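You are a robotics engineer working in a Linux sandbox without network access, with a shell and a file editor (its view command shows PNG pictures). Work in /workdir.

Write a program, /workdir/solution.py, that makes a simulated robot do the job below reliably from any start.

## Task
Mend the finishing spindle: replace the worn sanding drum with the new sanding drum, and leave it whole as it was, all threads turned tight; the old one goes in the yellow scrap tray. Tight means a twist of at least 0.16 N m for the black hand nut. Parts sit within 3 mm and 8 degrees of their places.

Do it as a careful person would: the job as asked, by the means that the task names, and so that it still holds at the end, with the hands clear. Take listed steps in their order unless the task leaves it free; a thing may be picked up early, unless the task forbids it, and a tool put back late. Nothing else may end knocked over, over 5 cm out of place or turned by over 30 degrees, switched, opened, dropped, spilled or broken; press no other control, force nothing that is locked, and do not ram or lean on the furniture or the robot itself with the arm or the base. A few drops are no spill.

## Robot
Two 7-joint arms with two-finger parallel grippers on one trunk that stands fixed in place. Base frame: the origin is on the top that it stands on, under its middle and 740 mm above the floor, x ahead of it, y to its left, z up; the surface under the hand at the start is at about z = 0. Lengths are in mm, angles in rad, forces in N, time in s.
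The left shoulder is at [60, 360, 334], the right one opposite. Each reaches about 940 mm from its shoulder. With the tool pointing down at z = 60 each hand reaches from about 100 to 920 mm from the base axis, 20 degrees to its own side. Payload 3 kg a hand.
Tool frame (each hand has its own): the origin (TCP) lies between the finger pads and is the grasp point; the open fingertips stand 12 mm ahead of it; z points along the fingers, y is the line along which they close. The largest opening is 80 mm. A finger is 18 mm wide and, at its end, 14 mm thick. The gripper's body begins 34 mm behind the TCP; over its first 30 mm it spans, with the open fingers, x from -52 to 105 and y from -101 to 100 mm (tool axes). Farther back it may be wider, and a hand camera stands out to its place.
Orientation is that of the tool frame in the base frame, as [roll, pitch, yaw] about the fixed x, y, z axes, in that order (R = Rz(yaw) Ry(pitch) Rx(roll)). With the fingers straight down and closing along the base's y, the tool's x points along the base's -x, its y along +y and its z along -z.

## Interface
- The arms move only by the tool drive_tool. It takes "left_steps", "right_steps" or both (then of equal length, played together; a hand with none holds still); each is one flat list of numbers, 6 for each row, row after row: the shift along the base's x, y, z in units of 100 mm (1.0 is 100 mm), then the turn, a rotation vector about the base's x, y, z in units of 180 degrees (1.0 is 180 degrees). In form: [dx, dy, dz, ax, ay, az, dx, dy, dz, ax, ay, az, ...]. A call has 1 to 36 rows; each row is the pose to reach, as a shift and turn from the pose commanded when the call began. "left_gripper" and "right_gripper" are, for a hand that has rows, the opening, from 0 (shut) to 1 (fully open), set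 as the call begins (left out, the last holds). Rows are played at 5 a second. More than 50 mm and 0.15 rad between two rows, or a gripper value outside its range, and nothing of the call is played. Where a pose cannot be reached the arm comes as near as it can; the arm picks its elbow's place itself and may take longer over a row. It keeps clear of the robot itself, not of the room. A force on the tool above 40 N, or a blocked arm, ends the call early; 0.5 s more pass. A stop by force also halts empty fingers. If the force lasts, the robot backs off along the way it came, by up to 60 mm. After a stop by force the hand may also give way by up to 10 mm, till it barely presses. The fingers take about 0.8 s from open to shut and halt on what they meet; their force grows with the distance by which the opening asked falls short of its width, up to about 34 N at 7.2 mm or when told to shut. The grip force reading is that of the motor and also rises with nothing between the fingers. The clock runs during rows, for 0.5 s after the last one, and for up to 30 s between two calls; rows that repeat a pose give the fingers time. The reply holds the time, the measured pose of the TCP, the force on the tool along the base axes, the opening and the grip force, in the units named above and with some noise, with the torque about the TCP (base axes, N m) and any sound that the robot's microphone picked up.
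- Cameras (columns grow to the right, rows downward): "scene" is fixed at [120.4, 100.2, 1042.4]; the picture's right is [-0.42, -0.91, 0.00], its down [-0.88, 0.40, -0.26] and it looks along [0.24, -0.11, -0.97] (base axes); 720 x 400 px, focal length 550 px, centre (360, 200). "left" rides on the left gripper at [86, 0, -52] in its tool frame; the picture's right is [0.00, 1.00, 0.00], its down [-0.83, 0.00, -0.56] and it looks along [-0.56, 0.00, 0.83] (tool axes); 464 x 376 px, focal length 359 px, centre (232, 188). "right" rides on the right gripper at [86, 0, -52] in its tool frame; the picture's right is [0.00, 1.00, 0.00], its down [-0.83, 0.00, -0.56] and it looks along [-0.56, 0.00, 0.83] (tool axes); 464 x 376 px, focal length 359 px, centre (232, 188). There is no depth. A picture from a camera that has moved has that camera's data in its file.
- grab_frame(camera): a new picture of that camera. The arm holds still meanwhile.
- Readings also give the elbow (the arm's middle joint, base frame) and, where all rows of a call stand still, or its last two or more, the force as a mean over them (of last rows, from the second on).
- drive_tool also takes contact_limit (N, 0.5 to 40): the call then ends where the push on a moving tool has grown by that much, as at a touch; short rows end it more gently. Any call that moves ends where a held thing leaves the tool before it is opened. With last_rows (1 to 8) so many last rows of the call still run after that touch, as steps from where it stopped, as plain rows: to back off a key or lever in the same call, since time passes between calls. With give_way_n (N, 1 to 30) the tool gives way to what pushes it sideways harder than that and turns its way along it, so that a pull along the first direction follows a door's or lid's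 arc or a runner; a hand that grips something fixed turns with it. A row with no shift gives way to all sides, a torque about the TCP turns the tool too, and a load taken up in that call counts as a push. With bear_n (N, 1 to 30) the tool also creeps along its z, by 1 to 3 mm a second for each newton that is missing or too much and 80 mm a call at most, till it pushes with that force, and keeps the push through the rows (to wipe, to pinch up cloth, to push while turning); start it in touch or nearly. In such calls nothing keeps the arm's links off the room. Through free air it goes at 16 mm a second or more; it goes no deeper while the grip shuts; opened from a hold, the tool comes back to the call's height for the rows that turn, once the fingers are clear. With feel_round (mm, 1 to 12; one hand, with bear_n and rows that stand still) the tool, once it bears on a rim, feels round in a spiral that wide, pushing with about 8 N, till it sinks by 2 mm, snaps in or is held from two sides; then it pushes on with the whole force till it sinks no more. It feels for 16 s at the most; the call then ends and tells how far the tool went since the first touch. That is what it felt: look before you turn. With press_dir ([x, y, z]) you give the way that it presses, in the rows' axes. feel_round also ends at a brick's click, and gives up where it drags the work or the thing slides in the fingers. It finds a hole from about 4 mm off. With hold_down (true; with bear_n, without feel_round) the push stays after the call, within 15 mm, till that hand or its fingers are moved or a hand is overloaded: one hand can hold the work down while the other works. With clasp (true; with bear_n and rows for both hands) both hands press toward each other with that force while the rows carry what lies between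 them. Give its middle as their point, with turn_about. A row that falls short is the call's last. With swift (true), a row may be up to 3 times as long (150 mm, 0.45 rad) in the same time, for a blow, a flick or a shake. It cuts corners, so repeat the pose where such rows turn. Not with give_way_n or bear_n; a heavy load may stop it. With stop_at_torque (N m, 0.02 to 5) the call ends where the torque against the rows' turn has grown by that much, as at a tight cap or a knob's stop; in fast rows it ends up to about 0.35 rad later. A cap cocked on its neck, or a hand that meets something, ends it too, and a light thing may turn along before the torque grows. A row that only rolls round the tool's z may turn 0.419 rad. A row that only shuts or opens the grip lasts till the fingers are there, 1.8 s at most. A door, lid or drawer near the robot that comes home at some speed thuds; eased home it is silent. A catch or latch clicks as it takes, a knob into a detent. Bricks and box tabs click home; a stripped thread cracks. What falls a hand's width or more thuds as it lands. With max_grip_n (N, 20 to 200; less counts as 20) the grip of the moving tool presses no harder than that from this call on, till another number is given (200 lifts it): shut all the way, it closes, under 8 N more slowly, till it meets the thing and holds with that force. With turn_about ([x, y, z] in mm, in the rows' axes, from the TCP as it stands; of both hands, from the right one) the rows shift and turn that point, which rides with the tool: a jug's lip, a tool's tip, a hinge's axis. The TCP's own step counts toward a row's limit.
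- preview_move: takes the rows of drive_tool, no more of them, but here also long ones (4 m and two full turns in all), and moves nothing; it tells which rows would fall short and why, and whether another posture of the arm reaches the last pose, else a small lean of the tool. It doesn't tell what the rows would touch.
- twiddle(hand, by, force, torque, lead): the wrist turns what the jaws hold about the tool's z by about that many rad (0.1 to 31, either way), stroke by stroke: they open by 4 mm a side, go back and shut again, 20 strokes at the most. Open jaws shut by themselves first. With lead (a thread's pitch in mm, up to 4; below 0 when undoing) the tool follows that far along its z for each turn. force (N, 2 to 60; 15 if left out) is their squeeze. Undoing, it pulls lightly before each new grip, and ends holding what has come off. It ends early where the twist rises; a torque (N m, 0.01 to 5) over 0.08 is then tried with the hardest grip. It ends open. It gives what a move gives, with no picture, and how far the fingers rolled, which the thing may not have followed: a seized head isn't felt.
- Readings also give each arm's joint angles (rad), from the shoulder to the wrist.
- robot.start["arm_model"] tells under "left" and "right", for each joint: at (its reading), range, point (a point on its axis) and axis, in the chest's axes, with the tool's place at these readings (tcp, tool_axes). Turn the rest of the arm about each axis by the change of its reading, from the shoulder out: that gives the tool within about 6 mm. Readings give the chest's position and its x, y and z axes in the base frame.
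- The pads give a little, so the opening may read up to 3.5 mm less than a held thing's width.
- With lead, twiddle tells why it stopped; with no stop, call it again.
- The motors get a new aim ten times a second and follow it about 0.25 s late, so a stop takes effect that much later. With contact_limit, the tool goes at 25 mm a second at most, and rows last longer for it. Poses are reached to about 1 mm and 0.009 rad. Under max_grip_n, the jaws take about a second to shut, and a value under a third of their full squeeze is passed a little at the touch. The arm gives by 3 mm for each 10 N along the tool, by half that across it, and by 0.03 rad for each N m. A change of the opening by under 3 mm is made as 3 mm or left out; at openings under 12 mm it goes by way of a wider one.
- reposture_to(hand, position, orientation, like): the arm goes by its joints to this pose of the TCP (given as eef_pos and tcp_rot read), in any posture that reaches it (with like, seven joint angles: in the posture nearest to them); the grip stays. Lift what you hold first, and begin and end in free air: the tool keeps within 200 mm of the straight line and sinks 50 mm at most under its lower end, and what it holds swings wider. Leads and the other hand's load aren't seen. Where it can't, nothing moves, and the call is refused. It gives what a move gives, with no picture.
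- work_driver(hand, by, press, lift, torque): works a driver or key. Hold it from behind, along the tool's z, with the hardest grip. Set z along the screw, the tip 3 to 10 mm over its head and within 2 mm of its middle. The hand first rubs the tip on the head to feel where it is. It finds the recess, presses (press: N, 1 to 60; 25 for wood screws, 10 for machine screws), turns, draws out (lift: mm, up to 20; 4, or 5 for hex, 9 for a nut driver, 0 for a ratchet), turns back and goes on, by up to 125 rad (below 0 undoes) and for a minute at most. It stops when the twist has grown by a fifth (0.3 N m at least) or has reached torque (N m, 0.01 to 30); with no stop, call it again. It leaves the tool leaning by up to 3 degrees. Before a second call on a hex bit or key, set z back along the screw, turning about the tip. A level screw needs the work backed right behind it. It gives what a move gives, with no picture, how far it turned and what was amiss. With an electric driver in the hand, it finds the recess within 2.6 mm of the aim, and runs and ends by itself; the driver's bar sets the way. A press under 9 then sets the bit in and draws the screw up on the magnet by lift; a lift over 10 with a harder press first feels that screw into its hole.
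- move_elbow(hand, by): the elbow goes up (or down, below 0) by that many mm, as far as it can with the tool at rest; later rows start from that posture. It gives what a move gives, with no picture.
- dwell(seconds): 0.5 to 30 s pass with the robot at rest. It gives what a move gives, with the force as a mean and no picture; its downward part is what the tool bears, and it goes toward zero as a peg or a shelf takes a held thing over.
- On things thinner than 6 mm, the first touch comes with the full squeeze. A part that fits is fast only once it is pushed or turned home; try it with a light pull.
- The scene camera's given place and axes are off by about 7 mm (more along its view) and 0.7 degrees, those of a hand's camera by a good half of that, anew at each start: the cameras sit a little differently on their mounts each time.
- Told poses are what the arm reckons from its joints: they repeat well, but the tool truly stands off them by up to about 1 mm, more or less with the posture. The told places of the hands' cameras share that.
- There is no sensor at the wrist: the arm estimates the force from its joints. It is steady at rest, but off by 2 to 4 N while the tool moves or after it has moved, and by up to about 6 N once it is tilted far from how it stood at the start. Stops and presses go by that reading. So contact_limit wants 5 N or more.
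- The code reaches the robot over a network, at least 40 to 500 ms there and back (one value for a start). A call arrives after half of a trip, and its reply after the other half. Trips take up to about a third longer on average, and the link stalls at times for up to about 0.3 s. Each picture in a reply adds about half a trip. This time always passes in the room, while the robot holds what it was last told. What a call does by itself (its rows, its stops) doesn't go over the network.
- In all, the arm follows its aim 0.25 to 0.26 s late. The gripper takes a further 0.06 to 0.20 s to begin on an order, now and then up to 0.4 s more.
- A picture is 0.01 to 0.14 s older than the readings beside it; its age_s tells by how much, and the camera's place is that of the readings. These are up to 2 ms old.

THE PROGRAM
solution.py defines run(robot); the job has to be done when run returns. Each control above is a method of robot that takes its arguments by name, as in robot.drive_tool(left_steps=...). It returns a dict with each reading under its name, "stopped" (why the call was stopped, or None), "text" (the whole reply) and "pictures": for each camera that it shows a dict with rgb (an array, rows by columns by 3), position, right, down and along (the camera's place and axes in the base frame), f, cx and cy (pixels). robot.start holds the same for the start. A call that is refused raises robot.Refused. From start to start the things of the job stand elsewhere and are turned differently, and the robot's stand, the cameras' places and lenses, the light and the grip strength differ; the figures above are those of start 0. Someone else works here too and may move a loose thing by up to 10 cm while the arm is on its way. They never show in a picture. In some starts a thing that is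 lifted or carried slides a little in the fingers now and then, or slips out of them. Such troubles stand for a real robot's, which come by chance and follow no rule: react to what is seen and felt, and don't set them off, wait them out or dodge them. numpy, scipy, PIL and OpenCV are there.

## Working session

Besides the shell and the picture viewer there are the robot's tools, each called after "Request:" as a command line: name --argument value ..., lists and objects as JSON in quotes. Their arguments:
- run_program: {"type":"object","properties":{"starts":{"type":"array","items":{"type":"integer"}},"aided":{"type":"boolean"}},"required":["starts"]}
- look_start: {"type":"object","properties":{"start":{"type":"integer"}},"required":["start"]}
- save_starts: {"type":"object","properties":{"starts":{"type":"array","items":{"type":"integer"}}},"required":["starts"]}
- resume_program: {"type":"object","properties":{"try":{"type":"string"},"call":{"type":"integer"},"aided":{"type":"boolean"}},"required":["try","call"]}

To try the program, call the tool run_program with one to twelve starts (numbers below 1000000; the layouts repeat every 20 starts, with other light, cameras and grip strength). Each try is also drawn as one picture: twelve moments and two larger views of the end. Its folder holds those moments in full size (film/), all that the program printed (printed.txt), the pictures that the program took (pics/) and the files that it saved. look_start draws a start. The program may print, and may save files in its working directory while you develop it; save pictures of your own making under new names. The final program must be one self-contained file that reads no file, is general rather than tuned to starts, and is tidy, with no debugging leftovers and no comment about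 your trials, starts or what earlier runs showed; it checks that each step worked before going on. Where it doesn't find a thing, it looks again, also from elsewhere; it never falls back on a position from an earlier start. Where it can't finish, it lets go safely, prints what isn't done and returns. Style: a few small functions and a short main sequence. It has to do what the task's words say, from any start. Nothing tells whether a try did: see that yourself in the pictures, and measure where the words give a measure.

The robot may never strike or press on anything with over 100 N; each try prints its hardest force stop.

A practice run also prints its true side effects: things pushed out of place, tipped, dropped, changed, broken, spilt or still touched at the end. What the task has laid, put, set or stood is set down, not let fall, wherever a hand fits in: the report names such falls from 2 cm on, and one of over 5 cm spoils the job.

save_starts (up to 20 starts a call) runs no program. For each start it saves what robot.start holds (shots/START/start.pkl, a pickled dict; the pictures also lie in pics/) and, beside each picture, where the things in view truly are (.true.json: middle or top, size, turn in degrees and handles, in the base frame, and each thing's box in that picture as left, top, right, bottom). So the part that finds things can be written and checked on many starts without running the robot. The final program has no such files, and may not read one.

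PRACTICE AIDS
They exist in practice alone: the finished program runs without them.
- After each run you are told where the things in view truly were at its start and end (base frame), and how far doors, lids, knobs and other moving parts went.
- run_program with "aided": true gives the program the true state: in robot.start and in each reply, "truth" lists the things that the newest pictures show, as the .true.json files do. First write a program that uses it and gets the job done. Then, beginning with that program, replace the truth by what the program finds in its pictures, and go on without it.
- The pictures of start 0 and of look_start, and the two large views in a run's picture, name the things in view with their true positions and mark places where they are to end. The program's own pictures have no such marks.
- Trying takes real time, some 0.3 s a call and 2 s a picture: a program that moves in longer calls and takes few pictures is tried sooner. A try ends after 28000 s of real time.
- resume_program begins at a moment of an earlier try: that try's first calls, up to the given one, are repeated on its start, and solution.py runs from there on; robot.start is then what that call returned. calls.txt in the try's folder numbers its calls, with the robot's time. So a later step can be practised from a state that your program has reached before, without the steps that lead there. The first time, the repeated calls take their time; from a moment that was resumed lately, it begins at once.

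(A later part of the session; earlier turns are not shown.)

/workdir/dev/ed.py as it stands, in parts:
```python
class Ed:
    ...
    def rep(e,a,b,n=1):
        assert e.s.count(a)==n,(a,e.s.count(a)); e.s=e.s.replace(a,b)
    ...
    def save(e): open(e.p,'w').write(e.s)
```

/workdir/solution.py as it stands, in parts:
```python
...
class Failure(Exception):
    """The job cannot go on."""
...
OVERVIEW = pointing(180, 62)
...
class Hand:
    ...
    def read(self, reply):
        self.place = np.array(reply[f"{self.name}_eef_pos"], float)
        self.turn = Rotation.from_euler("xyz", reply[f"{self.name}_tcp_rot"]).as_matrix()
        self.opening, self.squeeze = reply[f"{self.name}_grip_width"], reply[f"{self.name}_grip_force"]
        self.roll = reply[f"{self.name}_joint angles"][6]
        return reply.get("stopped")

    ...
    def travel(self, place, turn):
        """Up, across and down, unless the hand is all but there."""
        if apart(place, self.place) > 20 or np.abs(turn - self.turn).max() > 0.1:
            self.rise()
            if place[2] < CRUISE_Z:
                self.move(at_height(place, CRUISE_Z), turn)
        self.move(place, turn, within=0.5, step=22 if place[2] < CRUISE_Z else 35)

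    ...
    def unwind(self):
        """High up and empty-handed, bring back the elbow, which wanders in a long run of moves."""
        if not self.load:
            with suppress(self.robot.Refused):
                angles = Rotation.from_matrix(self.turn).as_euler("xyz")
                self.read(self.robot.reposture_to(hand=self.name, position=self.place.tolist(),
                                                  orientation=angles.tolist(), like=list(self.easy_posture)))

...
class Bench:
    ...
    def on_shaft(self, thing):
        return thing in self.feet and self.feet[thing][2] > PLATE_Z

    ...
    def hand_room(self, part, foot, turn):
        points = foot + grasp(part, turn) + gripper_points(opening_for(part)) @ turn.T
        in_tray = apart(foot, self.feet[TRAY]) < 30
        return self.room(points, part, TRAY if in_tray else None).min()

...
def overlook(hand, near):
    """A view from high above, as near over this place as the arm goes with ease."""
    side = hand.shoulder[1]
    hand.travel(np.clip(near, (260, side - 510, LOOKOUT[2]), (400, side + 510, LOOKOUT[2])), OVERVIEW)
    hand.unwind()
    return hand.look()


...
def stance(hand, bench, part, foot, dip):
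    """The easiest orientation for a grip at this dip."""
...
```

```bash
cd /workdir; cat dev/sol.py
```

```text
"""Mend the finishing spindle: swap the worn sanding drum for the new one.

Nut, flange and wheel are gripped from above, the spacer and the drums from the side. The right
hand takes the wheel, which waits too near the left shoulder; the left hand does the rest. Things
are found by fitting their outlines to pictures from the hand's camera.
Lengths are in mm. The place of a thing is its foot, the middle of its underside.
"""
from contextlib import suppress
from dataclasses import dataclass

import cv2
import numpy as np
from scipy.spatial.transform import Rotation


@dataclass(frozen=True)
class Thing:
    name: str
    colour: str            # of its top face
    radius: float          # of that face, over the corners if it has any
    wall: tuple            # heights above the foot of the lower and upper edge of that face's wall
    bore: float = 0
    corners: int = 0
    oblong: float = 1      # short side over long side
    brim: float = 0        # radius of a wider body below
    seat: float = 0        # height of the foot on the spindle
    top_grip: float = 0    # height of the TCP above the foot in a grip from above
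    side_grip: float = 0   # the same from the side, for what sits too deep on the shaft for that
    rest: tuple = (0, 0)   # where it waits on the board, from the spindle


NUT = Thing("hand nut", "dark", 18, (5, 20), 5, corners=8, seat=131, top_grip=19, rest=(112, 215))
FLANGE = Thing("flange", "steel", 20, (0, 8), 6.4, seat=122, top_grip=13.5, rest=(112, 135))
WHEEL = Thing("brush wheel", "wood", 21, (26, 36), 6.2, brim=47.5, seat=86, top_grip=39, rest=(-118, 220))
SPACER = Thing("spacer", "yellow", 13.7, (0, 14), 7, seat=72, top_grip=14, side_grip=16.5, rest=(45, 105))
WORN = Thing("worn drum", "dark", 27.5, (0, 34), 6.2, seat=38, top_grip=30, side_grip=28, rest=(45, 180))
NEW = Thing("new drum", "dark", 27.5, (0, 34), 6.2, seat=38, top_grip=30, side_grip=28, rest=(45, 180))
TIP = Thing("shaft's tip", "steel", 4.1, (0, 1), seat=141, top_grip=15, side_grip=15)
TRAY = Thing("scrap tray", "yellow", 90, (0, 26), corners=4, oblong=0.92)
STAND = Thing("spindle stand", "dark", 106, (0, 8), corners=4, oblong=0.87)

STEPS = [(NUT, "rest"), (FLANGE, "rest"), (WHEEL, "rest"), (SPACER, "rest"), (WORN, "tray"),
         (NEW, "spindle"), (SPACER, "spindle"), (WHEEL, "spindle"), (FLANGE, "spindle"), (NUT, "spindle")]

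BOARD_Z, BOARD_HALF = 12, (140, 260)
PLATE_Z, PLATE_HALF = 20, (65, 75)
THREAD_Z, PITCH = 140, 1.5                # where the nut meets its thread; the thread's pitch
TIGHT, LOOSEN = 0.3, 0.9                  # N m
CRUISE_Z = 200                            # at this height of the TCP any load clears the spindle
ROBOT_POSTS = [(15, 0, 60, 999), (60, 360, 100, 999), (60, -360, 100, 999)]   # x, y, radius, top
GAP_Y = 170                               # midway between the mast and the left arm's base
LOOKOUT = np.array([380.0, 50.0, 380.0])
ABOVE, LEANING, SIDE = 90, 58, 38         # degrees by which the fingers dip below level in a grip
WRIST, FOLDED = 200, 300                  # from the TCP back to the wrist; its least distance from the shoulder
TRIES = 9

# Tests on log brightness, log red/green and log green/blue, all taken relative to the board.
COLOURS = {
    "dark": lambda light, red, yellow: (light < -0.5) & (yellow < -0.06) & (red < 0.15),
    "steel": lambda light, red, yellow: (light > -0.6) & (yellow < -0.1),
    "yellow": lambda light, red, yellow: (yellow > 0.25) & (red < 0.35) | (light > 0.2),
    "wood": lambda light, red, yellow: (red > 0.04) & (red < 0.4) & (yellow > -0.08),
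}


class Setback(Exception):
    """A step went wrong in a way that another try can mend."""


class Failure(Exception):
    """The job cannot go on."""


# ---------------------------------------------------------------- geometry

def pointing(heading, dip):
    """Tool axes with the fingers along a heading, dipped below level (degrees), camera on top."""
    return Rotation.from_euler("yz", [90 + dip, heading], degrees=True).as_matrix() * [-1, -1, 1]


def downward(yaw=0.0):
    return pointing(180 + yaw, ABOVE)


UP = np.array([0.0, 0.0, 1.0])
OVERVIEW = pointing(180, 62)
SIDEWAYS = pointing(-100, SIDE)


def span(reach, step):
    return np.arange(-reach, reach + step / 2, step)


def grid(*axes):
    return np.stack(np.meshgrid(*axes, indexing="ij"), -1).reshape(-1, len(axes))


def patch(reach, step):
    return grid(span(reach, step), span(reach, step), [0])


def spokes(count, first=0.0):
    angles = first + np.arange(count) * 2 * np.pi / count
    return np.c_[np.cos(angles), np.sin(angles), np.zeros(count)]


def apart(a, b):
    """Distance as seen from above."""
    return np.linalg.norm(a[..., :2] - b[..., :2], axis=-1)


def at_height(place, z):
    return np.array([place[0], place[1], z])


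def grasp(thing, turn):
    """From a thing's foot to the TCP that holds it; leaning fingers reach lower with their corners."""
    lean = at_height(turn[:, 2], 0)
    if turn is SIDEWAYS:
        return thing.side_grip * UP - 4 * lean
    return (thing.top_grip + 6 * np.linalg.norm(lean)) * UP


def hover(thing, turn):
    """From a thing's foot to the TCP that has it in the middle of the picture."""
    return np.array([-22.0, 0.0, 180.0]) if thing is TRAY else grasp(thing, turn) - 58 * turn[:, 2]


def opening_for(thing):
    return float(np.clip(2 * thing.radius + 20, 48, 76))


def gripper_points(opening):
    """Points on the fingers, body and camera, in the tool frame."""
    half = opening / 2
    return np.vstack([grid([-9, 9], [-half - 14, -half, half, half + 14], [12]),
                      grid([-9, 9], [-half - 30, half + 30], [-18]),
                      grid([-22, 0, 22], span(100, 10), [-34]),
                      grid([-31, 31], span(100, 10), np.arange(-110, -40, 10)),
                      grid([-52, 60, 84, 108], [-15, 0, 15], [-40])])


# ---------------------------------------------------------------- seeing

def log_colours(rgb):
    r, g, b = cv2.split(np.log(cv2.GaussianBlur(np.float32(rgb), (0, 0), 0.9) + 6))
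    return np.dstack([(r + g + b) / 3, r - g, g - b])


def board_colour(rgb):
    """The board is the brightest large surface in the near half of an overview."""
    colours = log_colours(rgb[:len(rgb) // 2]).reshape(-1, 3)
    return np.median(colours[colours[:, 0] > np.percentile(colours[:, 0], 65)], axis=0)


@dataclass
class View:
    """A picture in log colours, with the place and axes of its camera."""
    image: np.ndarray
    focal: float
    centre: np.ndarray
    place: np.ndarray
    axes: np.ndarray

    def pixels(self, points):
        seen = (points - self.place) @ self.axes.T
        return np.float32(self.centre + self.focal * seen[..., :2] / np.maximum(seen[..., 2:], 1))

    def colours(self, points):
        return cv2.remap(self.image, self.pixels(points), None, cv2.INTER_LINEAR, borderValue=(np.nan,) * 3)

    def shows(self, colour, points):
        return COLOURS[colour](*np.moveaxis(self.colours(points), -1, 0))

    def change(self, points, across):
        return np.nan_to_num(self.colours(points + across) - self.colours(points - across))

    def contrast(self, points, across):
        return np.linalg.norm(self.change(points, across) * [1, 1.5, 1.5], axis=-1)


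def fit_mount(view, opening):
    """The camera's true place and axes in the tool frame, from the edges of the dark finger pads."""
    points, outward = [], []
    for side in (-1, 1):
        for along in np.linspace(0, 1, 8):
            points += [[9, side * (opening / 2 + 3.5 + 4.5 * along), 9],
                       [9, side * (opening / 2 + 9), 10.5 * along - 3.5]]
            outward += [[0, 0, 1.5], [0, side, 0]]
    middle = np.mean(points, axis=0)
    swept = np.radians(np.cross(view.axes[2], points - middle))
    error = np.zeros(4)
    for reach, step, roll, gap in ((15, 1, 0, 0.9), (1.6, 0.4, 1.6, 0.5), (0.4, 0.1, 0.4, 0.35)):
        errors = error + grid(*[span(reach, step)] * 2, span(2 * reach, 2 * step), span(roll, 2 * step))
        edges = points - errors[:, None, :3] @ view.axes - errors[:, None, 3:] * swept
        rises = view.change(edges, gap * np.array(outward))[..., 0]
        best = np.tanh(2 * gap * rises).mean(1).argmax()
        error = errors[best]
    if (rises[best] > 0.15).mean() < 0.75:
        return None
    roll = Rotation.from_rotvec(np.radians(error[3]) * view.axes[2])
    return middle + roll.apply(view.place + error[:3] @ view.axes - middle), roll.apply(view.axes)


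def outlines(thing):
    """The rim of a thing's top face and its outward normals, for each way it may be turned."""
    if not thing.corners:
        return [(thing.radius * spokes(32), spokes(32))]
    half = np.pi / thing.corners
    rays, normals = spokes(32, np.pi / 32 - half), spokes(thing.corners).repeat(32 // thing.corners, axis=0)
    rim = thing.radius * np.cos(half) * rays / (rays * normals).sum(1, keepdims=True) * (thing.oblong, 1, 1)
    angles = np.arange(0, 180 if thing.oblong < 1 else 360 / thing.corners, 5)
    return [(turn.apply(rim), turn.apply(normals)) for turn in Rotation.from_rotvec(np.radians(angles[:, None]) * UP)]


def silhouette(view, thing, feet, rim, normals):
    points = feet[:, None] + rim
    wall_shows = ((view.place - points) * normals).sum(-1, keepdims=True) > 0
    return points + np.where(wall_shows, *thing.wall) * UP


def likeness(view, thing, feet, rim, normals):
    """From 0 to 1 for each foot: face and brim have their colours and the silhouette stands out.
    Off the shaft the bore must show, too, and the face's colour must end at the silhouette."""
    tops, gap = feet[:, None] + thing.wall[1] * UP, (1 + thing.radius / 8) * normals
    coloured = view.shows(thing.colour, tops + rim * np.resize([0.65, 0.8], (32, 1)))
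    if thing.brim:
        coloured &= view.shows("dark", feet[:, None] + 0.85 * thing.brim * normals + thing.wall[0] * UP)
    edge = silhouette(view, thing, feet, rim, normals)
    score = coloured.mean(1) * np.tanh(5 * view.contrast(edge, gap)).mean(1)
    if not thing.bore:
        return score
    bore = np.tanh(4 * view.contrast(tops + 0.35 * rim[::4], 0.35 * rim[::4])).mean(1)
    spill = view.shows(thing.colour, edge + 1.5 * gap).mean(1)
    return score * np.where(feet[:, 2] > PLATE_Z, 1, (0.4 + 0.6 * bore) * (1 - 0.6 * spill))


def sharpness(view, thing, feet, rim, normals):
    """For each foot, how exactly rim, silhouette and bore lie on edges of the picture."""
    tops = feet[:, None] + thing.wall[1] * UP
    across = 1.5 * np.linalg.norm(tops[0] - view.place) / view.focal * normals
    edges = [tops + rim, silhouette(view, thing, feet, rim, normals)]
    if thing.bore:
        edges.append(tops + rim * thing.bore / thing.radius)
    return sum(np.sqrt(view.contrast(edge, across) + 0.05).mean(1) for edge in edges)


def best_foot(rate, view, thing, feet):
    scores = np.max([rate(view, thing, feet, *outline) for outline in outlines(thing)], axis=0)
    return feet[scores.argmax()], scores.max()


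def locate(view, thing, feet):
    """The thing's exact foot near the likeliest of these feet, and how much it looks like the thing."""
    foot, score = best_foot(likeness, view, thing, feet)
    reach = 4 + thing.radius / 8
    for reach, step in ((reach, reach / 12), (0.7, 0.1)):
        foot, _ = best_foot(sharpness, view, thing, foot + patch(reach, step))
    return foot, score


# ---------------------------------------------------------------- a hand and its camera

class Hand:
    def __init__(self, robot, name):
        self.robot, self.name = robot, name
        self.load, self.dip, self.tint = None, ABOVE, None
        self.read(robot.start)
        picture, model = robot.start["pictures"][name], robot.start["arm_model"][name]
        self.mount = ((picture["position"] - self.place) @ self.turn,
                      np.array([picture["right"], picture["down"], picture["along"]]) @ self.turn)
        self.optics = picture["f"], np.array([picture["cx"], picture["cy"]]) - 0.5
        self.easy_posture = robot.start[f"{name}_joint angles"]
        self.shoulder = np.array(model["point"][0])
        self.roll_sense = np.sign(np.dot(model["axis"][6], model["tool_axes"][2]))
        self.roll_middle = np.mean(model["range"][6])

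    def read(self, reply):
        self.place = np.array(reply[f"{self.name}_eef_pos"], float)
        self.turn = Rotation.from_euler("xyz", reply[f"{self.name}_tcp_rot"]).as_matrix()
        self.opening, self.squeeze = reply[f"{self.name}_grip_width"], reply[f"{self.name}_grip_force"]
        self.roll = reply[f"{self.name}_joint angles"][6]
        return reply.get("stopped")

    def holds(self, part):
        return self.squeeze > 8 and -7 < self.opening - 2 * part.radius < 3

    def drive(self, rows, **options):
        return self.read(self.robot.drive_tool(**{f"{self.name}_steps": np.ravel(rows).tolist()}, **options))

    def grip(self, opening):
        self.load = None
        self.drive(np.zeros(6), **{f"{self.name}_gripper": opening / 80}, max_grip_n=30)

    def twiddle(self, sense, torque):
        """Turn the nut along its thread till something ends it; tells what did."""
        start = self.place[2]
        for _ in range(8):
            stopped = self.read(self.robot.twiddle(hand=self.name, by=20 * sense, force=20, torque=torque,
                                                   lead=PITCH * sense))
            if stopped or abs(self.place[2] - start) > 15:
                break
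        return stopped or ""

    def swing_and_roll(self, turn):
        """Split a change of orientation so that the wrist rolls the way its joint has room for."""
        swing = Rotation.align_vectors([turn[:, 2]], [self.turn[:, 2]])[0]
        rest = (swing.as_matrix() @ self.turn).T @ turn
        rolls = np.arctan2(rest[1, 0], rest[0, 0]) + np.array([0, -2, 2]) * np.pi
        roll = min(rolls, key=lambda roll: abs(self.roll + self.roll_sense * roll - self.roll_middle))
        return swing.as_rotvec(), roll * self.turn[:, 2]

    def go(self, place, turn, step=35, **options):
        """One straight move; tells why it was stopped, if it was."""
        shift, (swing, roll) = place - self.place, self.swing_and_roll(turn)
        count = int(min(34, max(np.linalg.norm(shift) / step, np.linalg.norm([swing, roll]) / 0.14))) + 1
        shares = np.minimum(np.arange(1, count + 2) / count, 1)[:, None]
        turns = Rotation.from_rotvec(shares * swing) * Rotation.from_rotvec(shares * roll)
        stopped = self.drive(np.c_[shares * shift / 100, turns.as_rotvec() / np.pi], **options)
        if self.load and not self.holds(self.load):
            self.load = None
            raise Setback("it slipped out of the fingers")
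        return stopped

    def move(self, place, turn, within=3.0, **options):
        for _ in range(2):
            stopped = self.go(place, turn, **options)
            if stopped:
                raise Setback(f"the {self.name} hand met something")
< truncated lines 331-363 >
...t.reposture_to(hand=self.name, position=self.place.tolist(),
                                                  orientation=angles.tolist(), like=list(self.easy_posture)))

    def withdraw(self, middle):
        """Wait high up beside the work, out of the other hand's way."""
        side = np.sign(self.shoulder[1])
        waiting = np.array([400, middle[1] + side * 560, 380])
        if apart(waiting, self.place) > 30:
            self.travel(np.array([420, side * 300, 380]), downward())
            self.move(waiting, downward(side * 20))
            self.unwind()

    def picture(self):
        return self.robot.grab_frame(camera=self.name)["pictures"][self.name]["rgb"]

    def look(self):
        """A view in the base frame, with the fingers blanked out."""
        view = View(log_colours(self.picture()) - self.tint, *self.optics,
                    self.place + self.turn @ self.mount[0], self.mount[1] @ self.turn.T)
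        tips = self.place + grid([9], [2.5 - self.opening / 2, self.opening / 2 - 2.5], [10.5]) @ self.turn.T
        (u0, v0), (u1, v1) = view.pixels(tips).astype(int).clip(0)
        view.image[v0:, :u0] = view.image[v1:, u1:] = np.nan
        return view

    def calibrate(self):
        """Learn how the camera sits and how it renders the board, from a few overviews."""
        self.grip(60)
        pictures = []
        for shift in grid([0, -50], [50, 0, -50], [0]):
            self.travel(LOOKOUT + shift, OVERVIEW)
            pictures.append(self.picture())
            brightest = View(log_colours(np.max(pictures, axis=0)), *self.optics, *self.mount)
            mount = len(pictures) >= 3 and fit_mount(brightest, self.opening)
            if mount:
                self.mount, self.tint = mount, np.median([board_colour(rgb) for rgb in pictures], axis=0)
                return
        raise Failure(f"the {self.name} camera does not see its own fingers")


# ---------------------------------------------------------------- what is where

class Bench:
    def __init__(self):
        self.axis = LOOKOUT
        self.feet = {}

    def on_shaft(self, thing):
        return thing in self.feet and self.feet[thing][2] > PLATE_Z

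    def set_axis(self, place):
        self.axis = at_height(place, 0)
        for thing in filter(self.on_shaft, self.feet):
            self.feet[thing] = at_height(place, self.feet[thing][2])

    def note(self, thing, foot):
        self.feet[thing] = foot
        if self.on_shaft(thing):
            self.set_axis(foot)

    def grounded(self, places):
        """These places let down onto plate, board or table; things lean where the board ends."""
        off = np.abs(places[..., :2] - self.axis[:2])
        z = BOARD_Z * np.clip(1 - (off - BOARD_HALF).max(-1) / 35, 0, 1)
        return places * [1, 1, 0] + np.where((off < PLATE_HALF).all(-1), PLATE_Z, z)[..., None] * UP

    def mouth(self, part):
        """Where a part comes to lie if it is slid over the shaft."""
        return at_height(self.axis, THREAD_Z if part is NUT else part.seat)

    def room(self, points, *ignored):
        """For each point, its distance from the robot and from all things but the ignored."""
        posts = np.array(ROBOT_POSTS + [(*foot[:2], max(thing.radius, thing.brim, 12), foot[2] + thing.wall[1])
                                        for thing, foot in self.feet.items() if thing not in ignored])
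        room = np.maximum(apart(points[:, None], posts) - posts[:, 2], points[:, 2:] - posts[:, 3]).min(1)
        off_plate = (np.abs(points - self.axis) - (*PLATE_HALF, PLATE_Z)).max(1)
        return room if STAND in ignored else np.minimum(room, off_plate)

    def hand_room(self, part, foot, turn):
        points = foot + grasp(part, turn) + gripper_points(opening_for(part)) @ turn.T
        in_tray = apart(foot, self.feet[TRAY]) < 30
        return self.room(points, part, TRAY if in_tray else None).min()

    def rest(self, part):
        """A free place on the board near where this part is meant to wait, rather further out than in."""
        wish = self.axis + (*part.rest, 0)
        if part is WHEEL:
            wish[1] = np.clip(GAP_Y, self.axis[1], wish[1])
        feet = self.grounded(wish + patch(90, 15))
        feet = feet[(feet[:, 2] == BOARD_Z) & (self.room(feet, part) > max(part.radius, part.brim) + 4)]
        for foot in sorted(feet, key=lambda foot: apart(foot, wish) - 0.6 * foot[0]):
            if self.hand_room(part, foot, SIDEWAYS if part.side_grip else downward()) > 0:
                return foot
        raise Failure(f"there is no room to put the {part.name} down")

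    def where(self, part):
        if self.on_shaft(part):
            return "spindle"
        if apart(self.feet[part], self.feet[TRAY]) < 45:
            return "tray"
        return "rest" if apart(self.feet[part], self.rest(part)) < 20 else "astray"


# ---------------------------------------------------------------- finding things

def overlook(hand, near):
    """A view from high above, as near over this place as the arm goes with ease."""
    side = hand.shoulder[1]
    hand.travel(np.clip(near, (260, side - 510, LOOKOUT[2]), (400, side + 510, LOOKOUT[2])), OVERVIEW)
    hand.unwind()
    return hand.look()


def search(hand, bench, thing, near, least=0.5):
    """Find a thing on the bench or on the shaft: first around this place, then further afield."""
    finds = []
    for shift in grid([0, -80], [0, -150, 150], [0]):
        view, step = overlook(hand, near + shift), max(4, thing.radius / 10)
        feet = at_height(hand.place, BOARD_Z) + grid(span(240, step), span(280, step), [0])
        if thing is not STAND:
            feet = bench.grounded(feet[feet[:, 0] < bench.axis[0] + BOARD_HALF[0] + 10])
            feet = feet[bench.room(feet, thing, TRAY, STAND) > thing.radius - 10]
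        if thing.seat and bench.room(bench.mouth(thing)[None], thing, TIP) > -3:
            feet = np.vstack([feet, bench.mouth(thing) + patch(4, 2)])
        finds.append(locate(view, thing, feet))
        if finds[-1][1] > 0.75:
            break
    foot, score = max(finds, key=lambda find: find[1])
    if score < least:
        raise Failure(f"the {thing.name} is nowhere to be seen")
    return foot


def survey(hand, bench):
    bench.set_axis(search(hand, bench, STAND, LOOKOUT))
    for thing in (WORN, SPACER, WHEEL, FLANGE, TIP, NUT):
        bench.note(thing, at_height(bench.axis, thing.seat))
    for thing in (TRAY, NEW):
        bench.note(thing, search(hand, bench, thing, bench.axis + (-40, -120, 0)))


def review(hand, bench, near):
    """Check that the loose things around a place are still where they were; search for those that are not."""
    view = overlook(hand, near)
    for thing, foot in list(bench.feet.items()):
        if apart(foot, near) < 200 and not bench.on_shaft(thing):
            if best_foot(likeness, view, thing, foot + patch(8, 2))[1] < 0.6:
                with suppress(Failure):
                    bench.note(thing, search(hand, bench, thing, foot, least=0.7))


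def ease(hand, bench, part, foot, turn):
    """How much room hand and arm have for this grip; below 0 they are cramped."""
    folding = apart(foot - WRIST * turn[:, 2], hand.shoulder) - FOLDED
    return min(bench.hand_room(part, foot, turn), folding, 10)


def stance(hand, bench, part, foot, dip):
    """The easiest orientation for a grip at this dip."""
    if dip == SIDE or part is TRAY:
        return downward() if part is TRAY else SIDEWAYS
    reach = foot - hand.shoulder
    yaws = [yaw for yaw in span(180, 10) if abs(yaw - np.degrees(np.arctan2(reach[1], reach[0]))) < 100]
    yaw = max(yaws, key=lambda yaw: ease(hand, bench, part, foot, pointing(180 + yaw, dip)) - abs(yaw) / 25)
    return pointing(180 + yaw, dip)


def easiest_dip(hand, bench, part, *feet):
    """From above, unless the hand has to lean to hold the part at one of these places."""
    return max((ABOVE, LEANING), key=lambda dip: min(
        0, *(ease(hand, bench, part, foot, stance(hand, bench, part, foot, dip)) for foot in feet)))


def sight(hand, bench, thing, dip=ABOVE):
    """Measure a thing's place from close by. False if it had gone and had to be searched for."""
    foot = bench.feet[thing]
    turn = stance(hand, bench, thing, foot, dip)
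    hand.travel(foot + hover(thing, turn), turn)
    seen, score = locate(hand.look(), thing, foot + patch(16, 2))
    if score > 0.45 and apart(seen, foot) < 15:
        bench.note(thing, seen)
        return True
    if bench.on_shaft(thing):
        stand = search(hand, bench, STAND, foot)
        if apart(stand, bench.axis) > 12:
            bench.set_axis(stand)
            return False
    bench.note(thing, search(hand, bench, thing, foot))
    return False


def sight_spindle(hand, bench, dip):
    """Measure the spindle's axis by the topmost part on it, or by the bare shaft."""
    parts = [part for part in (NUT, FLANGE, WHEEL, SPACER, NEW) if bench.on_shaft(part)]
    if not sight(hand, bench, parts[0] if parts else TIP, dip):
        raise Setback("the spindle was not where it had been")


# ---------------------------------------------------------------- handling parts

def screw_tight(hand, bench):
    """The nut is home only if the twist rises after it has run down the whole thread."""
    hand.load, start = None, hand.place[2]
    tight = "twist" in hand.twiddle(1, TIGHT)
    z = THREAD_Z - (start - hand.place[2])
    if not tight or z > NUT.seat + 2.5:
        bench.note(NUT, at_height(bench.axis, np.clip(z, NUT.seat, THREAD_Z)))
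        raise Setback("it did not draw tight on its seat")
    bench.note(NUT, at_height(bench.axis, NUT.seat))


def pick_up(hand, bench, part, dip):
    if bench.hand_room(part, bench.feet[part], stance(hand, bench, part, bench.feet[part], dip)) < -4:
        raise Failure(f"there is no room for the hand at the {part.name}")
    if not sight(hand, bench, part, dip):
        raise Setback("it was not where it had been")
    foot = bench.feet[part]
    turn = stance(hand, bench, part, foot, dip)
    hand.travel(foot + hover(part, turn), turn)
    hand.move(foot + grasp(part, turn), turn, within=0.5, step=8, contact_limit=8)
    hand.grip(0)
    if not hand.holds(part):
        raise Setback("the fingers missed it")
    if part is NUT and bench.on_shaft(NUT) and "come off" not in hand.twiddle(-1, LOOSEN):
        raise Setback("it did not come off its thread")
    hand.load, hand.dip = part, dip
    del bench.feet[part]
    hand.rise(step=12)


def set_down(hand, bench, foot):
    part = hand.load
    turn = stance(hand, bench, part, foot, hand.dip)
    place = foot + grasp(part, turn)
    hand.travel(place + 40 * UP, turn)
    if not -13 < hand.lower(place[2], 6) < 16:
        raise Setback("it did not come to stand where it should")
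    hand.grip(opening_for(part) - 8)
    bench.note(part, foot)
    sight(hand, bench, part, hand.dip)


def slide_on(hand, bench):
    part, foot = hand.load, bench.mouth(hand.load)
    turn = stance(hand, bench, part, foot, hand.dip)
    place = foot + grasp(part, turn)
    hand.travel(at_height(place, CRUISE_Z), turn)
    if not -4 < hand.lower(place[2], 7 if part is NUT else 10) < 12:
        raise Setback("it did not go down onto its seat")
    bench.note(part, foot)
    if part is NUT:
        screw_tight(hand, bench)
    hand.grip(opening_for(part))
    sight(hand, bench, part, hand.dip)


def scrap(hand, bench):
    sight(hand, bench, TRAY)
    set_down(hand, bench, bench.feet[TRAY] + 4 * UP)
    sight(hand, bench, TRAY)


def hop(hand, bench, part, goal):
    """One pick and place toward the goal; the way to and from the spindle leads over the part's rest."""
    hand.grip(opening_for(part))
    review(hand, bench, bench.rest(part))
    at_spindle = bench.on_shaft(part) or goal == "spindle" and bench.where(part) == "rest"
    if bench.on_shaft(part) or goal == "spindle" and not at_spindle:
        goal = "rest"
    if at_spindle:
        dip = SIDE if part.side_grip else ABOVE
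    else:
        dip = easiest_dip(hand, bench, part, bench.feet[part], bench.feet[TRAY] if goal == "tray" else bench.rest(part))
    if goal == "spindle":
        sight_spindle(hand, bench, dip)
    pick_up(hand, bench, part, dip)
    if goal == "spindle":
        slide_on(hand, bench)
    elif goal == "tray":
        scrap(hand, bench)
    else:
        set_down(hand, bench, bench.rest(part))


def recover(hand, bench, part):
    """After a setback: put down what is still held, rise with an open hand, and find what has fallen."""
    if hand.load:
        with suppress(Setback):
            hand.rise(step=12)
            set_down(hand, bench, bench.rest(part))
    if hand.load:
        raise Failure(f"the {part.name} could not be put down")
    hand.grip(opening_for(part))
    hand.rise()
    if part not in bench.feet:
        bench.note(part, search(hand, bench, part, hand.place))


def bring(hand, bench, part, goal):
    """Move a part till it has been set down and seen at its goal: "rest", "tray" or "spindle"."""
    for _ in range(TRIES):
        try:
            hop(hand, bench, part, goal)
            if bench.where(part) == goal:
                return
        except Setback as setback:
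            print(f"{part.name}: {setback}; trying again")
            recover(hand, bench, part)
    raise Failure(f"the {part.name} did not get to the {goal}")


def let_go(hand, bench):
    """Lower what is held onto whatever is below, open the hand and take it away."""
    if hand.load:
        with suppress(Setback):
            hand.lower(hand.load.top_grip, 6)
    hand.grip(80)
    hand.withdraw(bench.axis)


# ---------------------------------------------------------------- the job

def take_over(hand, other, bench):
    other.withdraw(bench.axis)
    if hand.tint is None:
        hand.calibrate()


def mend(left, right, bench, steps):
    """Work off the steps, taking each from the list when it is done."""
    take_over(left, right, bench)
    survey(left, bench)
    while steps:
        part, goal = steps[0]
        hand, other = (right, left) if part is WHEEL else (left, right)
        take_over(hand, other, bench)
        bring(hand, bench, part, goal)
        del steps[0]
        if part is NUT and not steps:
            for thing in (TRAY, WORN):
                sight(left, bench, thing)
            if bench.where(WORN) != "tray":
                steps.append((WORN, "tray"))


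def run(robot):
    left, right, bench, steps = Hand(robot, "left"), Hand(robot, "right"), Bench(), list(STEPS)
    try:
        mend(left, right, bench, steps)
        print("The new drum is fitted, the nut is tight and the worn drum is in the scrap tray.")
    except (Failure, Setback, robot.Refused) as trouble:
        print(f"Stopped: {trouble}. Not done:", ", ".join(f"{part.name} to the {goal}" for part, goal in steps))
    for hand in (left, right):
        with suppress(Failure, Setback, robot.Refused):
            let_go(hand, bench)
```

```bash
cd /workdir; ls; ls dev; cat dev/build.sh dev/wrap.py dev/faults.py dev/ed.py dev/sum.sh; ls runs | tail -12
```

```text
__pycache__
dev
pics
runs
shots
solution.py
start0
tmp
a1.py
a2.py
base.py
build.sh
col.py
dims.py
ds.py
e1.py
e10.py
e2.py
e3.py
e4.py
e5.py
e6.py
e7.py
e8.py
e9.py
ed.py
ev.py
ev2.py
ev3.py
ev4.py
ev5.py
ev6.py
faults.py
kin.py
mk.sh
mont.py
ov.py
plan.py
show.py
show2.py
sol.py
sol_v1.py
sum.sh
t1.py
t2.py
v1.py
vis.py
wrap.py
#!/bin/bash
cd /workdir
if [ -n "$1" ]; then cat dev/sol.py dev/wrap.py <(sed "s/@PRANK@/$1/; s/@DROP@/$2/" dev/faults.py) > solution.py; else cat dev/sol.py dev/wrap.py > solution.py; fi
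python3 -m py_compile solution.py


# ================= development wrapper
import pickle, traceback
_run, _locate, _fit, _print = run, locate, fit_mount, print
LOG, SHOTS = [], []
NAMES={'hand nut':'black hand nut','flange':'steel flange','brush wheel':'polishing brush wheel','spacer':'brass spacer','worn drum':'worn sanding drum','new drum':'new sanding drum','scrap tray':'yellow scrap tray',"shaft's tip":'spindle stand','spindle stand':'spindle stand'}
np.set_printoptions(precision=1,suppress=True,linewidth=200)
def print(*a):
    LOG.append('PRINT '+' '.join(map(str,a)))
    if 'trying again' not in a[0]: _print(*a)
def locate(view,thing,feet):
    f,sc=_locate(view,thing,feet); s=SHOTS[-1]
    t=[t for t in s['truth'] or [] if t['name']==NAMES[thing.name]]
    e=None if f is None or not t else f[:2]-t[0]['centre'][:2]
    s.update(tag='near' if len(feet)<400 else 'search',part=thing.name,found=f,score=sc,vplace=view.place,vaxes=view.axes,mid=feet.mean(0))
    LOG.append(f"  SEE #{len(SHOTS)-1} {s['tag']} {thing.name} like {sc:.2f} at {f} err {e} true {(t[0]['centre'],t[0]['tilt']) if t else None}")
    return f,sc
_review,_best=review,best_foot
INREV=[0]
def review(*a):
    INREV[0]=1
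    try: _review(*a)
    finally: INREV[0]=0
def best_foot(rate,view,thing,feet):
    r=_best(rate,view,thing,feet)
    if INREV[0] and len(feet)==81: LOG.append(f"  REV #{len(SHOTS)-1} {thing.name} {r[1]:.2f}")
    return r
def fit_mount(view,opening):
    m=_fit(view,opening); LOG.append(f"  CAL {None if m is None else view.axes@(m[0]-view.place)}"); return m
class Spy:
    def __init__(s,r): s.r=r; s.start=r.start; s.Refused=r.Refused; s.last={'left':r.start,'right':r.start}; s.n=0
    def __getattr__(s,name):
        def call(**kw):
            if HOOK: HOOK(s,name,kw)
            r=getattr(s.r,name)(**kw); s.n+=1
            h=kw.get('hand') or kw.get('camera') or ('left' if 'left_steps' in kw else 'right')
            if name=='grab_frame':
                l=s.last[h]; c=dict(r['pictures'][h]); c.update(tag='cal',part=None,arm=h,p=np.array(l[h+'_eef_pos']),R=Rotation.from_euler('xyz',l[h+'_tcp_rot']).as_matrix(),w=l[h+'_grip_width'],truth=r.get('truth'),call=s.n)
                c['rgb']=cv2.imencode('.png',c['rgb'])[1]; SHOTS.append(c)
            else:
                s.last[h]=r
                ex=[l for l in r['text'].split('\n') if not l.startswith(('left_','right_','chest','time','left joints','right joints')) and 'changed by as much' not in l]
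                LOG.append(f"{s.n} t={r['time']} {h} {name[:5]} p={r[h+'_eef_pos']} w={r[h+'_grip_width']} gf={r[h+'_grip_force']} F={r[h+'_wrist_force']} q={np.array(r[h+'_joint angles'])} el={np.array(r[h+'_elbow']).round().astype(int)} {'lim' if 'contact_limit' in kw else ''} {str(ex)[:260] if ex else ''}")
            return r
        return call
HOOK=None
def run(robot):
    try: _run(Spy(robot))
    except Exception: _print(traceback.format_exc()[-900:])
    finally:
        open('log.txt','w').write('\n'.join(LOG)+'\n'); pickle.dump(SHOTS,open('shots.pkl','wb'))

# ================= development only: injected faults
import os
RNG=np.random.default_rng(int.from_bytes(os.urandom(4),'little'))
PRANK,DROP=@PRANK@,@DROP@
_hop,_go=hop,Hand.go
DONE=set(); STATE={'prank':False,'drops':0}
HIDDEN=[NUT,FLANGE,WHEEL,SPACER][RNG.integers(4)]
def prank(hand,bench,part):
    DONE.add(part); old=bench.feet[part].copy(); STATE['prank']=True
    for k in range(200):
        to=(np.array([60,360,0])-old)[:2]; a=np.arctan2(to[1],to[0])+RNG.normal()*(0.8 if k<20 else 3)
        f=bench.grounded(old+RNG.uniform(50,100)*np.array([np.cos(a),np.sin(a),0])); r=max(part.radius,part.brim)
        if f[2]!=BOARD_Z or bench.room(f[None],part)[0]<r+8 or (np.abs(f-bench.axis)[:2]<np.add(PLATE_HALF,r+3)).all(): continue
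        dip=easiest_dip(hand,bench,part,old,f)
        if bench.hand_room(part,f,stance(hand,bench,part,f,dip))>0: break
    else: STATE['prank']=False; return
    LOG.append(f'PRINT [prank {part.name} {old.round()} -> {f.round()} dip {dip}]')
    try:
        hand.grip(opening_for(part)); pick_up(hand,bench,part,dip); set_down(hand,bench,f); bench.note(part,old)
    finally: STATE['prank']=False
def hop(hand,bench,part,goal):
    if part not in DONE and bench.where(part)=='rest' and RNG.random()<PRANK: prank(hand,bench,part)
    _hop(hand,bench,part,goal)
    if PRANK and part is HIDDEN and part not in DONE and bench.where(part)=='rest': prank(hand,bench,part)
def go(self,place,turn,step=35,**o):
    if self.load and not STATE['prank'] and STATE['drops']<5 and np.linalg.norm(place-self.place)>15 and RNG.random()<DROP:
        STATE['drops']+=1; part=self.load; u=RNG.random()
        _go(self,self.place+u*(place-self.place),self.turn,step,**o)
        print(f'[drop {part.name} at {self.place.round()}]')
        self.grip(min(80,self.opening+14)); self.grip(0)
        raise Setback('it slipped out of the fingers')
    return _go(self,place,turn,step,**o)
Hand.go=go
class Ed:
    def __init__(e,p='/workdir/dev/sol.py'): e.p=p; e.s=open(p).read()
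    def rep(e,a,b,n=1):
        assert e.s.count(a)==n,(a,e.s.count(a)); e.s=e.s.replace(a,b)
    def between(e,a,b,new):
        i=e.s.index(a); j=e.s.index(b,i); e.s=e.s[:i]+new+e.s[j:]
    def save(e): open(e.p,'w').write(e.s)
#!/bin/bash
for r in "$@"; do echo == $r; grep -E "leant|short|PRINT|thud|crack|click|stopped in row [0-9]+ \(\w+ hand\): the (force|held)|blocked" $r/log.txt | sed -E 's/ w=.* el=/ el=/; s/; the commanded pose.*//' | cut -c1-${W:-210} | head -${N:-24}; done
030_start0
030_start15
030_start4
031_start0
031_start15
031_start4
032_start0
032_start15
032_start4
033_start15
033_start4
034_start4
```

```bash
cd /workdir; sed -n 326,368p dev/sol.py; cat dev/plan.py; cat dev/kin.py
```

```text
        for _ in range(2):
            stopped = self.go(place, turn, **options)
            if stopped:
                raise Setback(f"the {self.name} hand met something")
            if np.linalg.norm(self.place - place) < within:
                return
        if np.linalg.norm(self.place - place) > 8:
            raise Failure(f"the {self.name} hand cannot reach {place.round()}")

    def rise(self, step=35):
        if self.place[2] < CRUISE_Z - 3:
            self.move(at_height(self.place, CRUISE_Z), self.turn, step=step)

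    def travel(self, place, turn):
        """Up, across and down, unless the hand is all but there."""
        if apart(place, self.place) > 20 or np.abs(turn - self.turn).max() > 0.1:
            self.rise()
            if place[2] < CRUISE_Z:
                self.move(at_height(place, CRUISE_Z), turn)
        self.move(place, turn, within=0.5, step=22 if place[2] < CRUISE_Z else 35)

    def lower(self, z, force):
        """Lower the load, slowly at last, till it bears on something; tells how far above z that is."""
        for _ in range(9):
            before = self.place[2]
            goal, step = (z + 8, 4) if before > z + 11 else (z - 14, 1.5)
            touched = self.go(at_height(self.place, goal), self.turn, step=step, contact_limit=force)
            if self.place[2] < z + 2 or touched and before - self.place[2] < 0.7:
                break
        return self.place[2] - z

    def unwind(self):
        """High up and empty-handed, bring back the elbow, which wanders in a long run of moves."""
        if not self.load:
            with suppress(self.robot.Refused):
                angles = Rotation.from_matrix(self.turn).as_euler("xyz")
                self.read(self.robot.reposture_to(hand=self.name, position=self.place.tolist(),
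                                                  orientation=angles.tolist(), like=list(self.easy_posture)))

    def withdraw(self, middle):
        """Wait high up beside the work, out of the other hand's way."""
        side = np.sign(self.shoulder[1])
        waiting = np.array([400, middle[1] + side * 560, 380])
import sys,pickle; sys.path.insert(0,'/workdir/dev')
from sol import *
np.set_printoptions(precision=2,suppress=True,linewidth=200)
class R: start=pickle.load(open('/workdir/shots/0/start.pkl','rb'))
H={n:Hand(R,n) for n in('left','right')}
for S,N in (((370,60),(296,-122)),((370,160),(296,-22)),((270,10),(147,-179)),((320,160),(183,-25)),((320,-40),(184,-216)),((370,-40),(248,-217)),((270,160),(160,-20)),((270,110),(160,-70)),((270,60),(160,-120)),((320,110),(200,-70))):
    b=Bench(); b.set_axis(np.array(S+(0,),float))
    for t in (WORN,SPACER,WHEEL,FLANGE,TIP,NUT): b.note(t,at_height(b.axis,t.seat))
    b.note(TRAY,b.axis+(55,-175,12)); b.note(NEW,b.grounded(np.array(N+(0,),float)))
    out=[]
    def st(h,p,f,dip):
        T=stance(H[h],b,p,f,dip); return f"{round(np.degrees(np.arctan2(-T[1,0],-T[0,0])))}/{ease(H[h],b,p,f,T):.0f}" if dip!=SIDE else 's'
    for h,p,g,sp in (('left',NUT,'rest',1),('left',FLANGE,'rest',1),('right',WHEEL,'rest',1),('left',SPACER,'rest',1),('left',WORN,'rest',1),('left',WORN,'tray',0),('left',NEW,'rest',0),('left',NEW,'s',1),('left',SPACER,'s',1),('right',WHEEL,'s',1),('left',FLANGE,'s',1),('left',NUT,'s',1)):
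        f=b.rest(p) if g=='rest' else b.feet[TRAY]+4*UP if g=='tray' else at_height(b.axis,p.seat)
        dip=(SIDE if p.side_grip else ABOVE) if sp else easiest_dip(H[h],b,p,b.feet[p],f)
        a=st(h,p,b.feet[p],dip); del b.feet[p]
        out.append(f"{p.name[:3]}{'L' if dip==LEANING else ''} {a}>{st(h,p,f,dip)}{(f-b.axis)[:2].round() if g=='rest' and np.abs((f-b.axis)[:2]-p.rest).max()>1 else ''}"); b.note(p,f); assert b.where(p)[0]==g[0]
    print(S,' | '.join(out))
import numpy as np, pickle
from scipy.spatial.transform import Rotation as Rot
from scipy.optimize import least_squares
S=pickle.load(open('/workdir/shots/0/start.pkl','rb'))
def fk(hand,q,S=S):
    m=S['arm_model'][hand]
    R=np.eye(3);t=np.zeros(3);pts=[]
    for p,a,q0,qi in zip(m['point'],m['axis'],m['at'],q):
        p=np.array(p);a=np.array(a)/np.linalg.norm(a)
        pts.append(R@p+t)
        Ri=Rot.from_rotvec(a*(qi-q0)).as_matrix()
        t=t+R@(p-Ri@p);R=R@Ri
    c=np.array([0,0,334.])
    return R@np.array(m['tcp'])+t+c, R@np.array(m['tool_axes']).T, np.array(pts)+c
def tool(head,dip):
    """fingers point toward heading (deg), dip below horizontal; camera on top"""
    h,a=np.radians([head,dip])
    z=np.array([np.cos(h)*np.cos(a),np.sin(h)*np.cos(a),-np.sin(a)])
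    x=np.array([np.cos(h)*np.sin(a),np.sin(h)*np.sin(a),np.cos(a)])
    return np.c_[x,np.cross(z,x),z]
def ik(hand,p,R,q0,w=0.0):
    rg=np.array(S['arm_model'][hand]['range'])
    mid=rg.mean(1);half=(rg[:,1]-rg[:,0])/2
    def f(q):
        P,Rr,_=fk(hand,q)
        return np.r_[(P-p),300*Rot.from_matrix(Rr@R.T).as_rotvec(),w*((q-mid)/half)**4]
    r=least_squares(f,np.clip(q0,rg[:,0]+1e-3,rg[:,1]-1e-3),bounds=(rg[:,0],rg[:,1]),max_nfev=60)
    return r.x,np.linalg.norm(r.fun[:6]),np.min(np.minimum(r.x-rg[:,0],rg[:,1]-r.x))
```

```bash
cd /workdir; python3 - <<'E'
import sys; sys.path.insert(0,'dev')
from ed import Ed
e=Ed()
e.rep('''    if bench.hand_room(part, bench.feet[part], stance(hand, bench, part, bench.feet[part], dip)) < -4:
        raise Failure(f"there is no room for the hand at the {part.name}")
''','''    foot = bench.feet[part]
    if not bench.on_shaft(part) and bench.hand_room(part, foot, stance(hand, bench, part, foot, dip)) < -4:
        raise Failure(f"there is no room for the hand at the {part.name}")
''')
e.save()
E
python3 dev/plan.py; cat solution.py | tail -60
```

```text
(370, 60) han 0/9>0/10 | fla 0/2>0/10 | bru 0/10>0/10[-118.  110.] | spa s>s | wor s>s | wor 0/10>0/10 | new 0/10>0/10 | new s>s | spa s>s | bru 0/10>0/10 | fla 0/10>0/2 | han 0/10>0/9
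(370, 160) han 0/9>0/10 | fla 0/2>0/10 | bru 0/10>0/10[-118.   10.] | spa s>s | wor s>s | wor 0/10>0/10 | new 0/10>0/10 | new s>s | spa s>s | bru 0/10>0/10 | fla 0/10>0/2 | han 0/10>0/9
(270, 10) han 0/9>0/10 | fla 0/2>0/10 | bru 0/10>-10/10[-118.  160.] | spa s>s | wor s>s | wor 0/6>0/10 | new -70/10>0/6 | new s>s | spa s>s | bru -10/10>0/10 | fla 0/10>0/2 | han 0/10>0/9
(320, 160) han 0/9>0/10 | fla 0/2>0/10 | bru 0/10>0/10[-118.   10.] | spa s>s | wor s>s | wor 0/6>0/10 | new 20/10>0/6 | new s>s | spa s>s | bru 0/10>0/10 | fla 0/10>0/2 | han 0/10>0/9
(320, -40) han 0/9>0/10 | fla 0/2>0/10 | bru 0/10>0/10[-118.  210.] | spa s>s | wor s>s | wor 0/10>0/10 | new 10/10>0/10 | new s>s | spa s>s | bru 0/10>0/10 | fla 0/10>0/2 | han 0/10>0/9
(370, -40) han 0/9>0/10 | fla 0/2>0/10 | bru 0/10>0/10[-118.  210.] | spa s>s | wor s>s | wor 0/10>0/10 | new 0/10>0/10 | new s>s | spa s>s | bru 0/10>0/10 | fla 0/10>0/2 | han 0/10>0/9
(270, 160) han 0/-10>0/10 | fla 0/-10>0/10 | bru 0/10>-10/10[-118.   10.] | spa s>s | wor s>s | worL 0/10>0/10 | newL 0/10>0/10 | new s>s | spa s>s | bru -10/10>0/10 | fla 0/10>0/-10 | han 0/10>0/-10
(270, 110) han 0/9>0/10 | fla 0/2>0/10 | bru 0/10>-10/10[-118.   60.] | spa s>s | wor s>s | worL 0/10>0/10 | newL 0/10>0/10 | new s>s | spa s>s | bru -10/10>0/10 | fla 0/10>0/2 | han 0/10>0/9
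(270, 60) han 0/9>0/10 | fla 0/2>0/10 | bru 0/10>-10/10[-118.  110.] | spa s>s | wor s>s | worL 0/10>0/10 | newL 0/10>0/10 | new s>s | spa s>s | bru -10/10>0/10 | fla 0/10>0/2 | han 0/10>0/9
(320, 110) han 0/9>0/10 | fla 0/2>0/10 | bru 0/10>0/10[-118.   60.] | spa s>s | wor s>s | wor 0/10>0/10 | new 0/10>0/10 | new s>s | spa s>s | bru 0/10>0/10 | fla 0/10>0/2 | han 0/10>0/9
            hand.lower(hand.load.top_grip, 6)
    hand.grip(80)
    hand.withdraw(bench.axis)


# ---------------------------------------------------------------- the job

def take_over(hand, other, bench):
    other.withdraw(bench.axis)
    if hand.tint is None:
        hand.calibrate()


def mend(left, right, bench, steps):
    """Work off the steps, taking each from the list when it is done."""
    take_over(left, right, bench)
    survey(left, bench)
    while steps:
        part, goal = steps[0]
        hand, other = (right, left) if part is WHEEL else (left, right)
        take_over(hand, other, bench)
        bring(hand, bench, part, goal)
        del steps[0]
        if part is NUT and not steps:
            for thing in (TRAY, WORN):
                sight(left, bench, thing)
            if bench.where(WORN) != "tray":
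                steps.append((WORN, "tray"))


def run(robot):
    left, right, bench, steps = Hand(robot, "left"), Hand(robot, "right"), Bench(), list(STEPS)
    try:
        mend(left, right, bench, steps)
        print("The new drum is fitted, the nut is tight and the worn drum is in the scrap tray.")
    except (Failure, Setback, robot.Refused) as trouble:
        print(f"Stopped: {trouble}. Not done:", ", ".join(f"{part.name} to the {goal}" for part, goal in steps))
    for hand in (left, right):
        with suppress(Failure, Setback, robot.Refused):
            let_go(hand, bench)

def run(robot):
    left, right = Hand(robot, "left"), Hand(robot, "right")
    np.set_printoptions(precision=1,suppress=True)
    out=open('map.txt','w')
    left.withdraw(np.array([320,110,0]))
    overlook(right, np.array([260,150,0]))
    right.travel(np.array([300.,120,200]),downward())
    def ok(x,y,yaw):
        sh=(np.array([x,y,200])-right.place)/100; r=[0,0,yaw/180]
        t=robot.preview_move(right_steps=list(sh)+r+list(sh+[0,0,-1.49])+r)['text']
        if (x,y,yaw) in((140,260,0),(230,50,0)): out.write(t[:500]+'\n')
        return 'O' if 'other arm' in t else 'M' if 'meet' in t else 'x' if 'short by' in t else '.'
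    for like in (None,[0.9,-0.5,-1.4,2.4,-0.6,1.2,0]):
        if like:
            r=robot.reposture_to(hand='left',position=left.place.tolist(),orientation=Rotation.from_matrix(left.turn).as_euler('xyz').tolist(),like=like)
        r=robot.dwell(seconds=0.5); out.write(f"left {r['left_joint angles']} {r['left_elbow']}\n")
        for x in (110,150,190,230):
            out.write(f"x={x} "+' '.join(f"{y}:"+''.join(ok(x,y,yaw) for yaw in (-20,0,20,45,70,100)) for y in (0,60,120,170,215,260))+'\n'); out.flush()
    ok(140,260,0); ok(230,50,0)
```

```bash
cd /workdir; python3 - <<'E'
s=open('solution.py').read()
s=s.replace('''    overlook(right, np.array([260,150,0]))
''','''    right.travel(np.array([260.,150,380]),OVERVIEW); right.unwind()
''')
open('solution.py','w').write(s)
E
```

```text
(no output)
```

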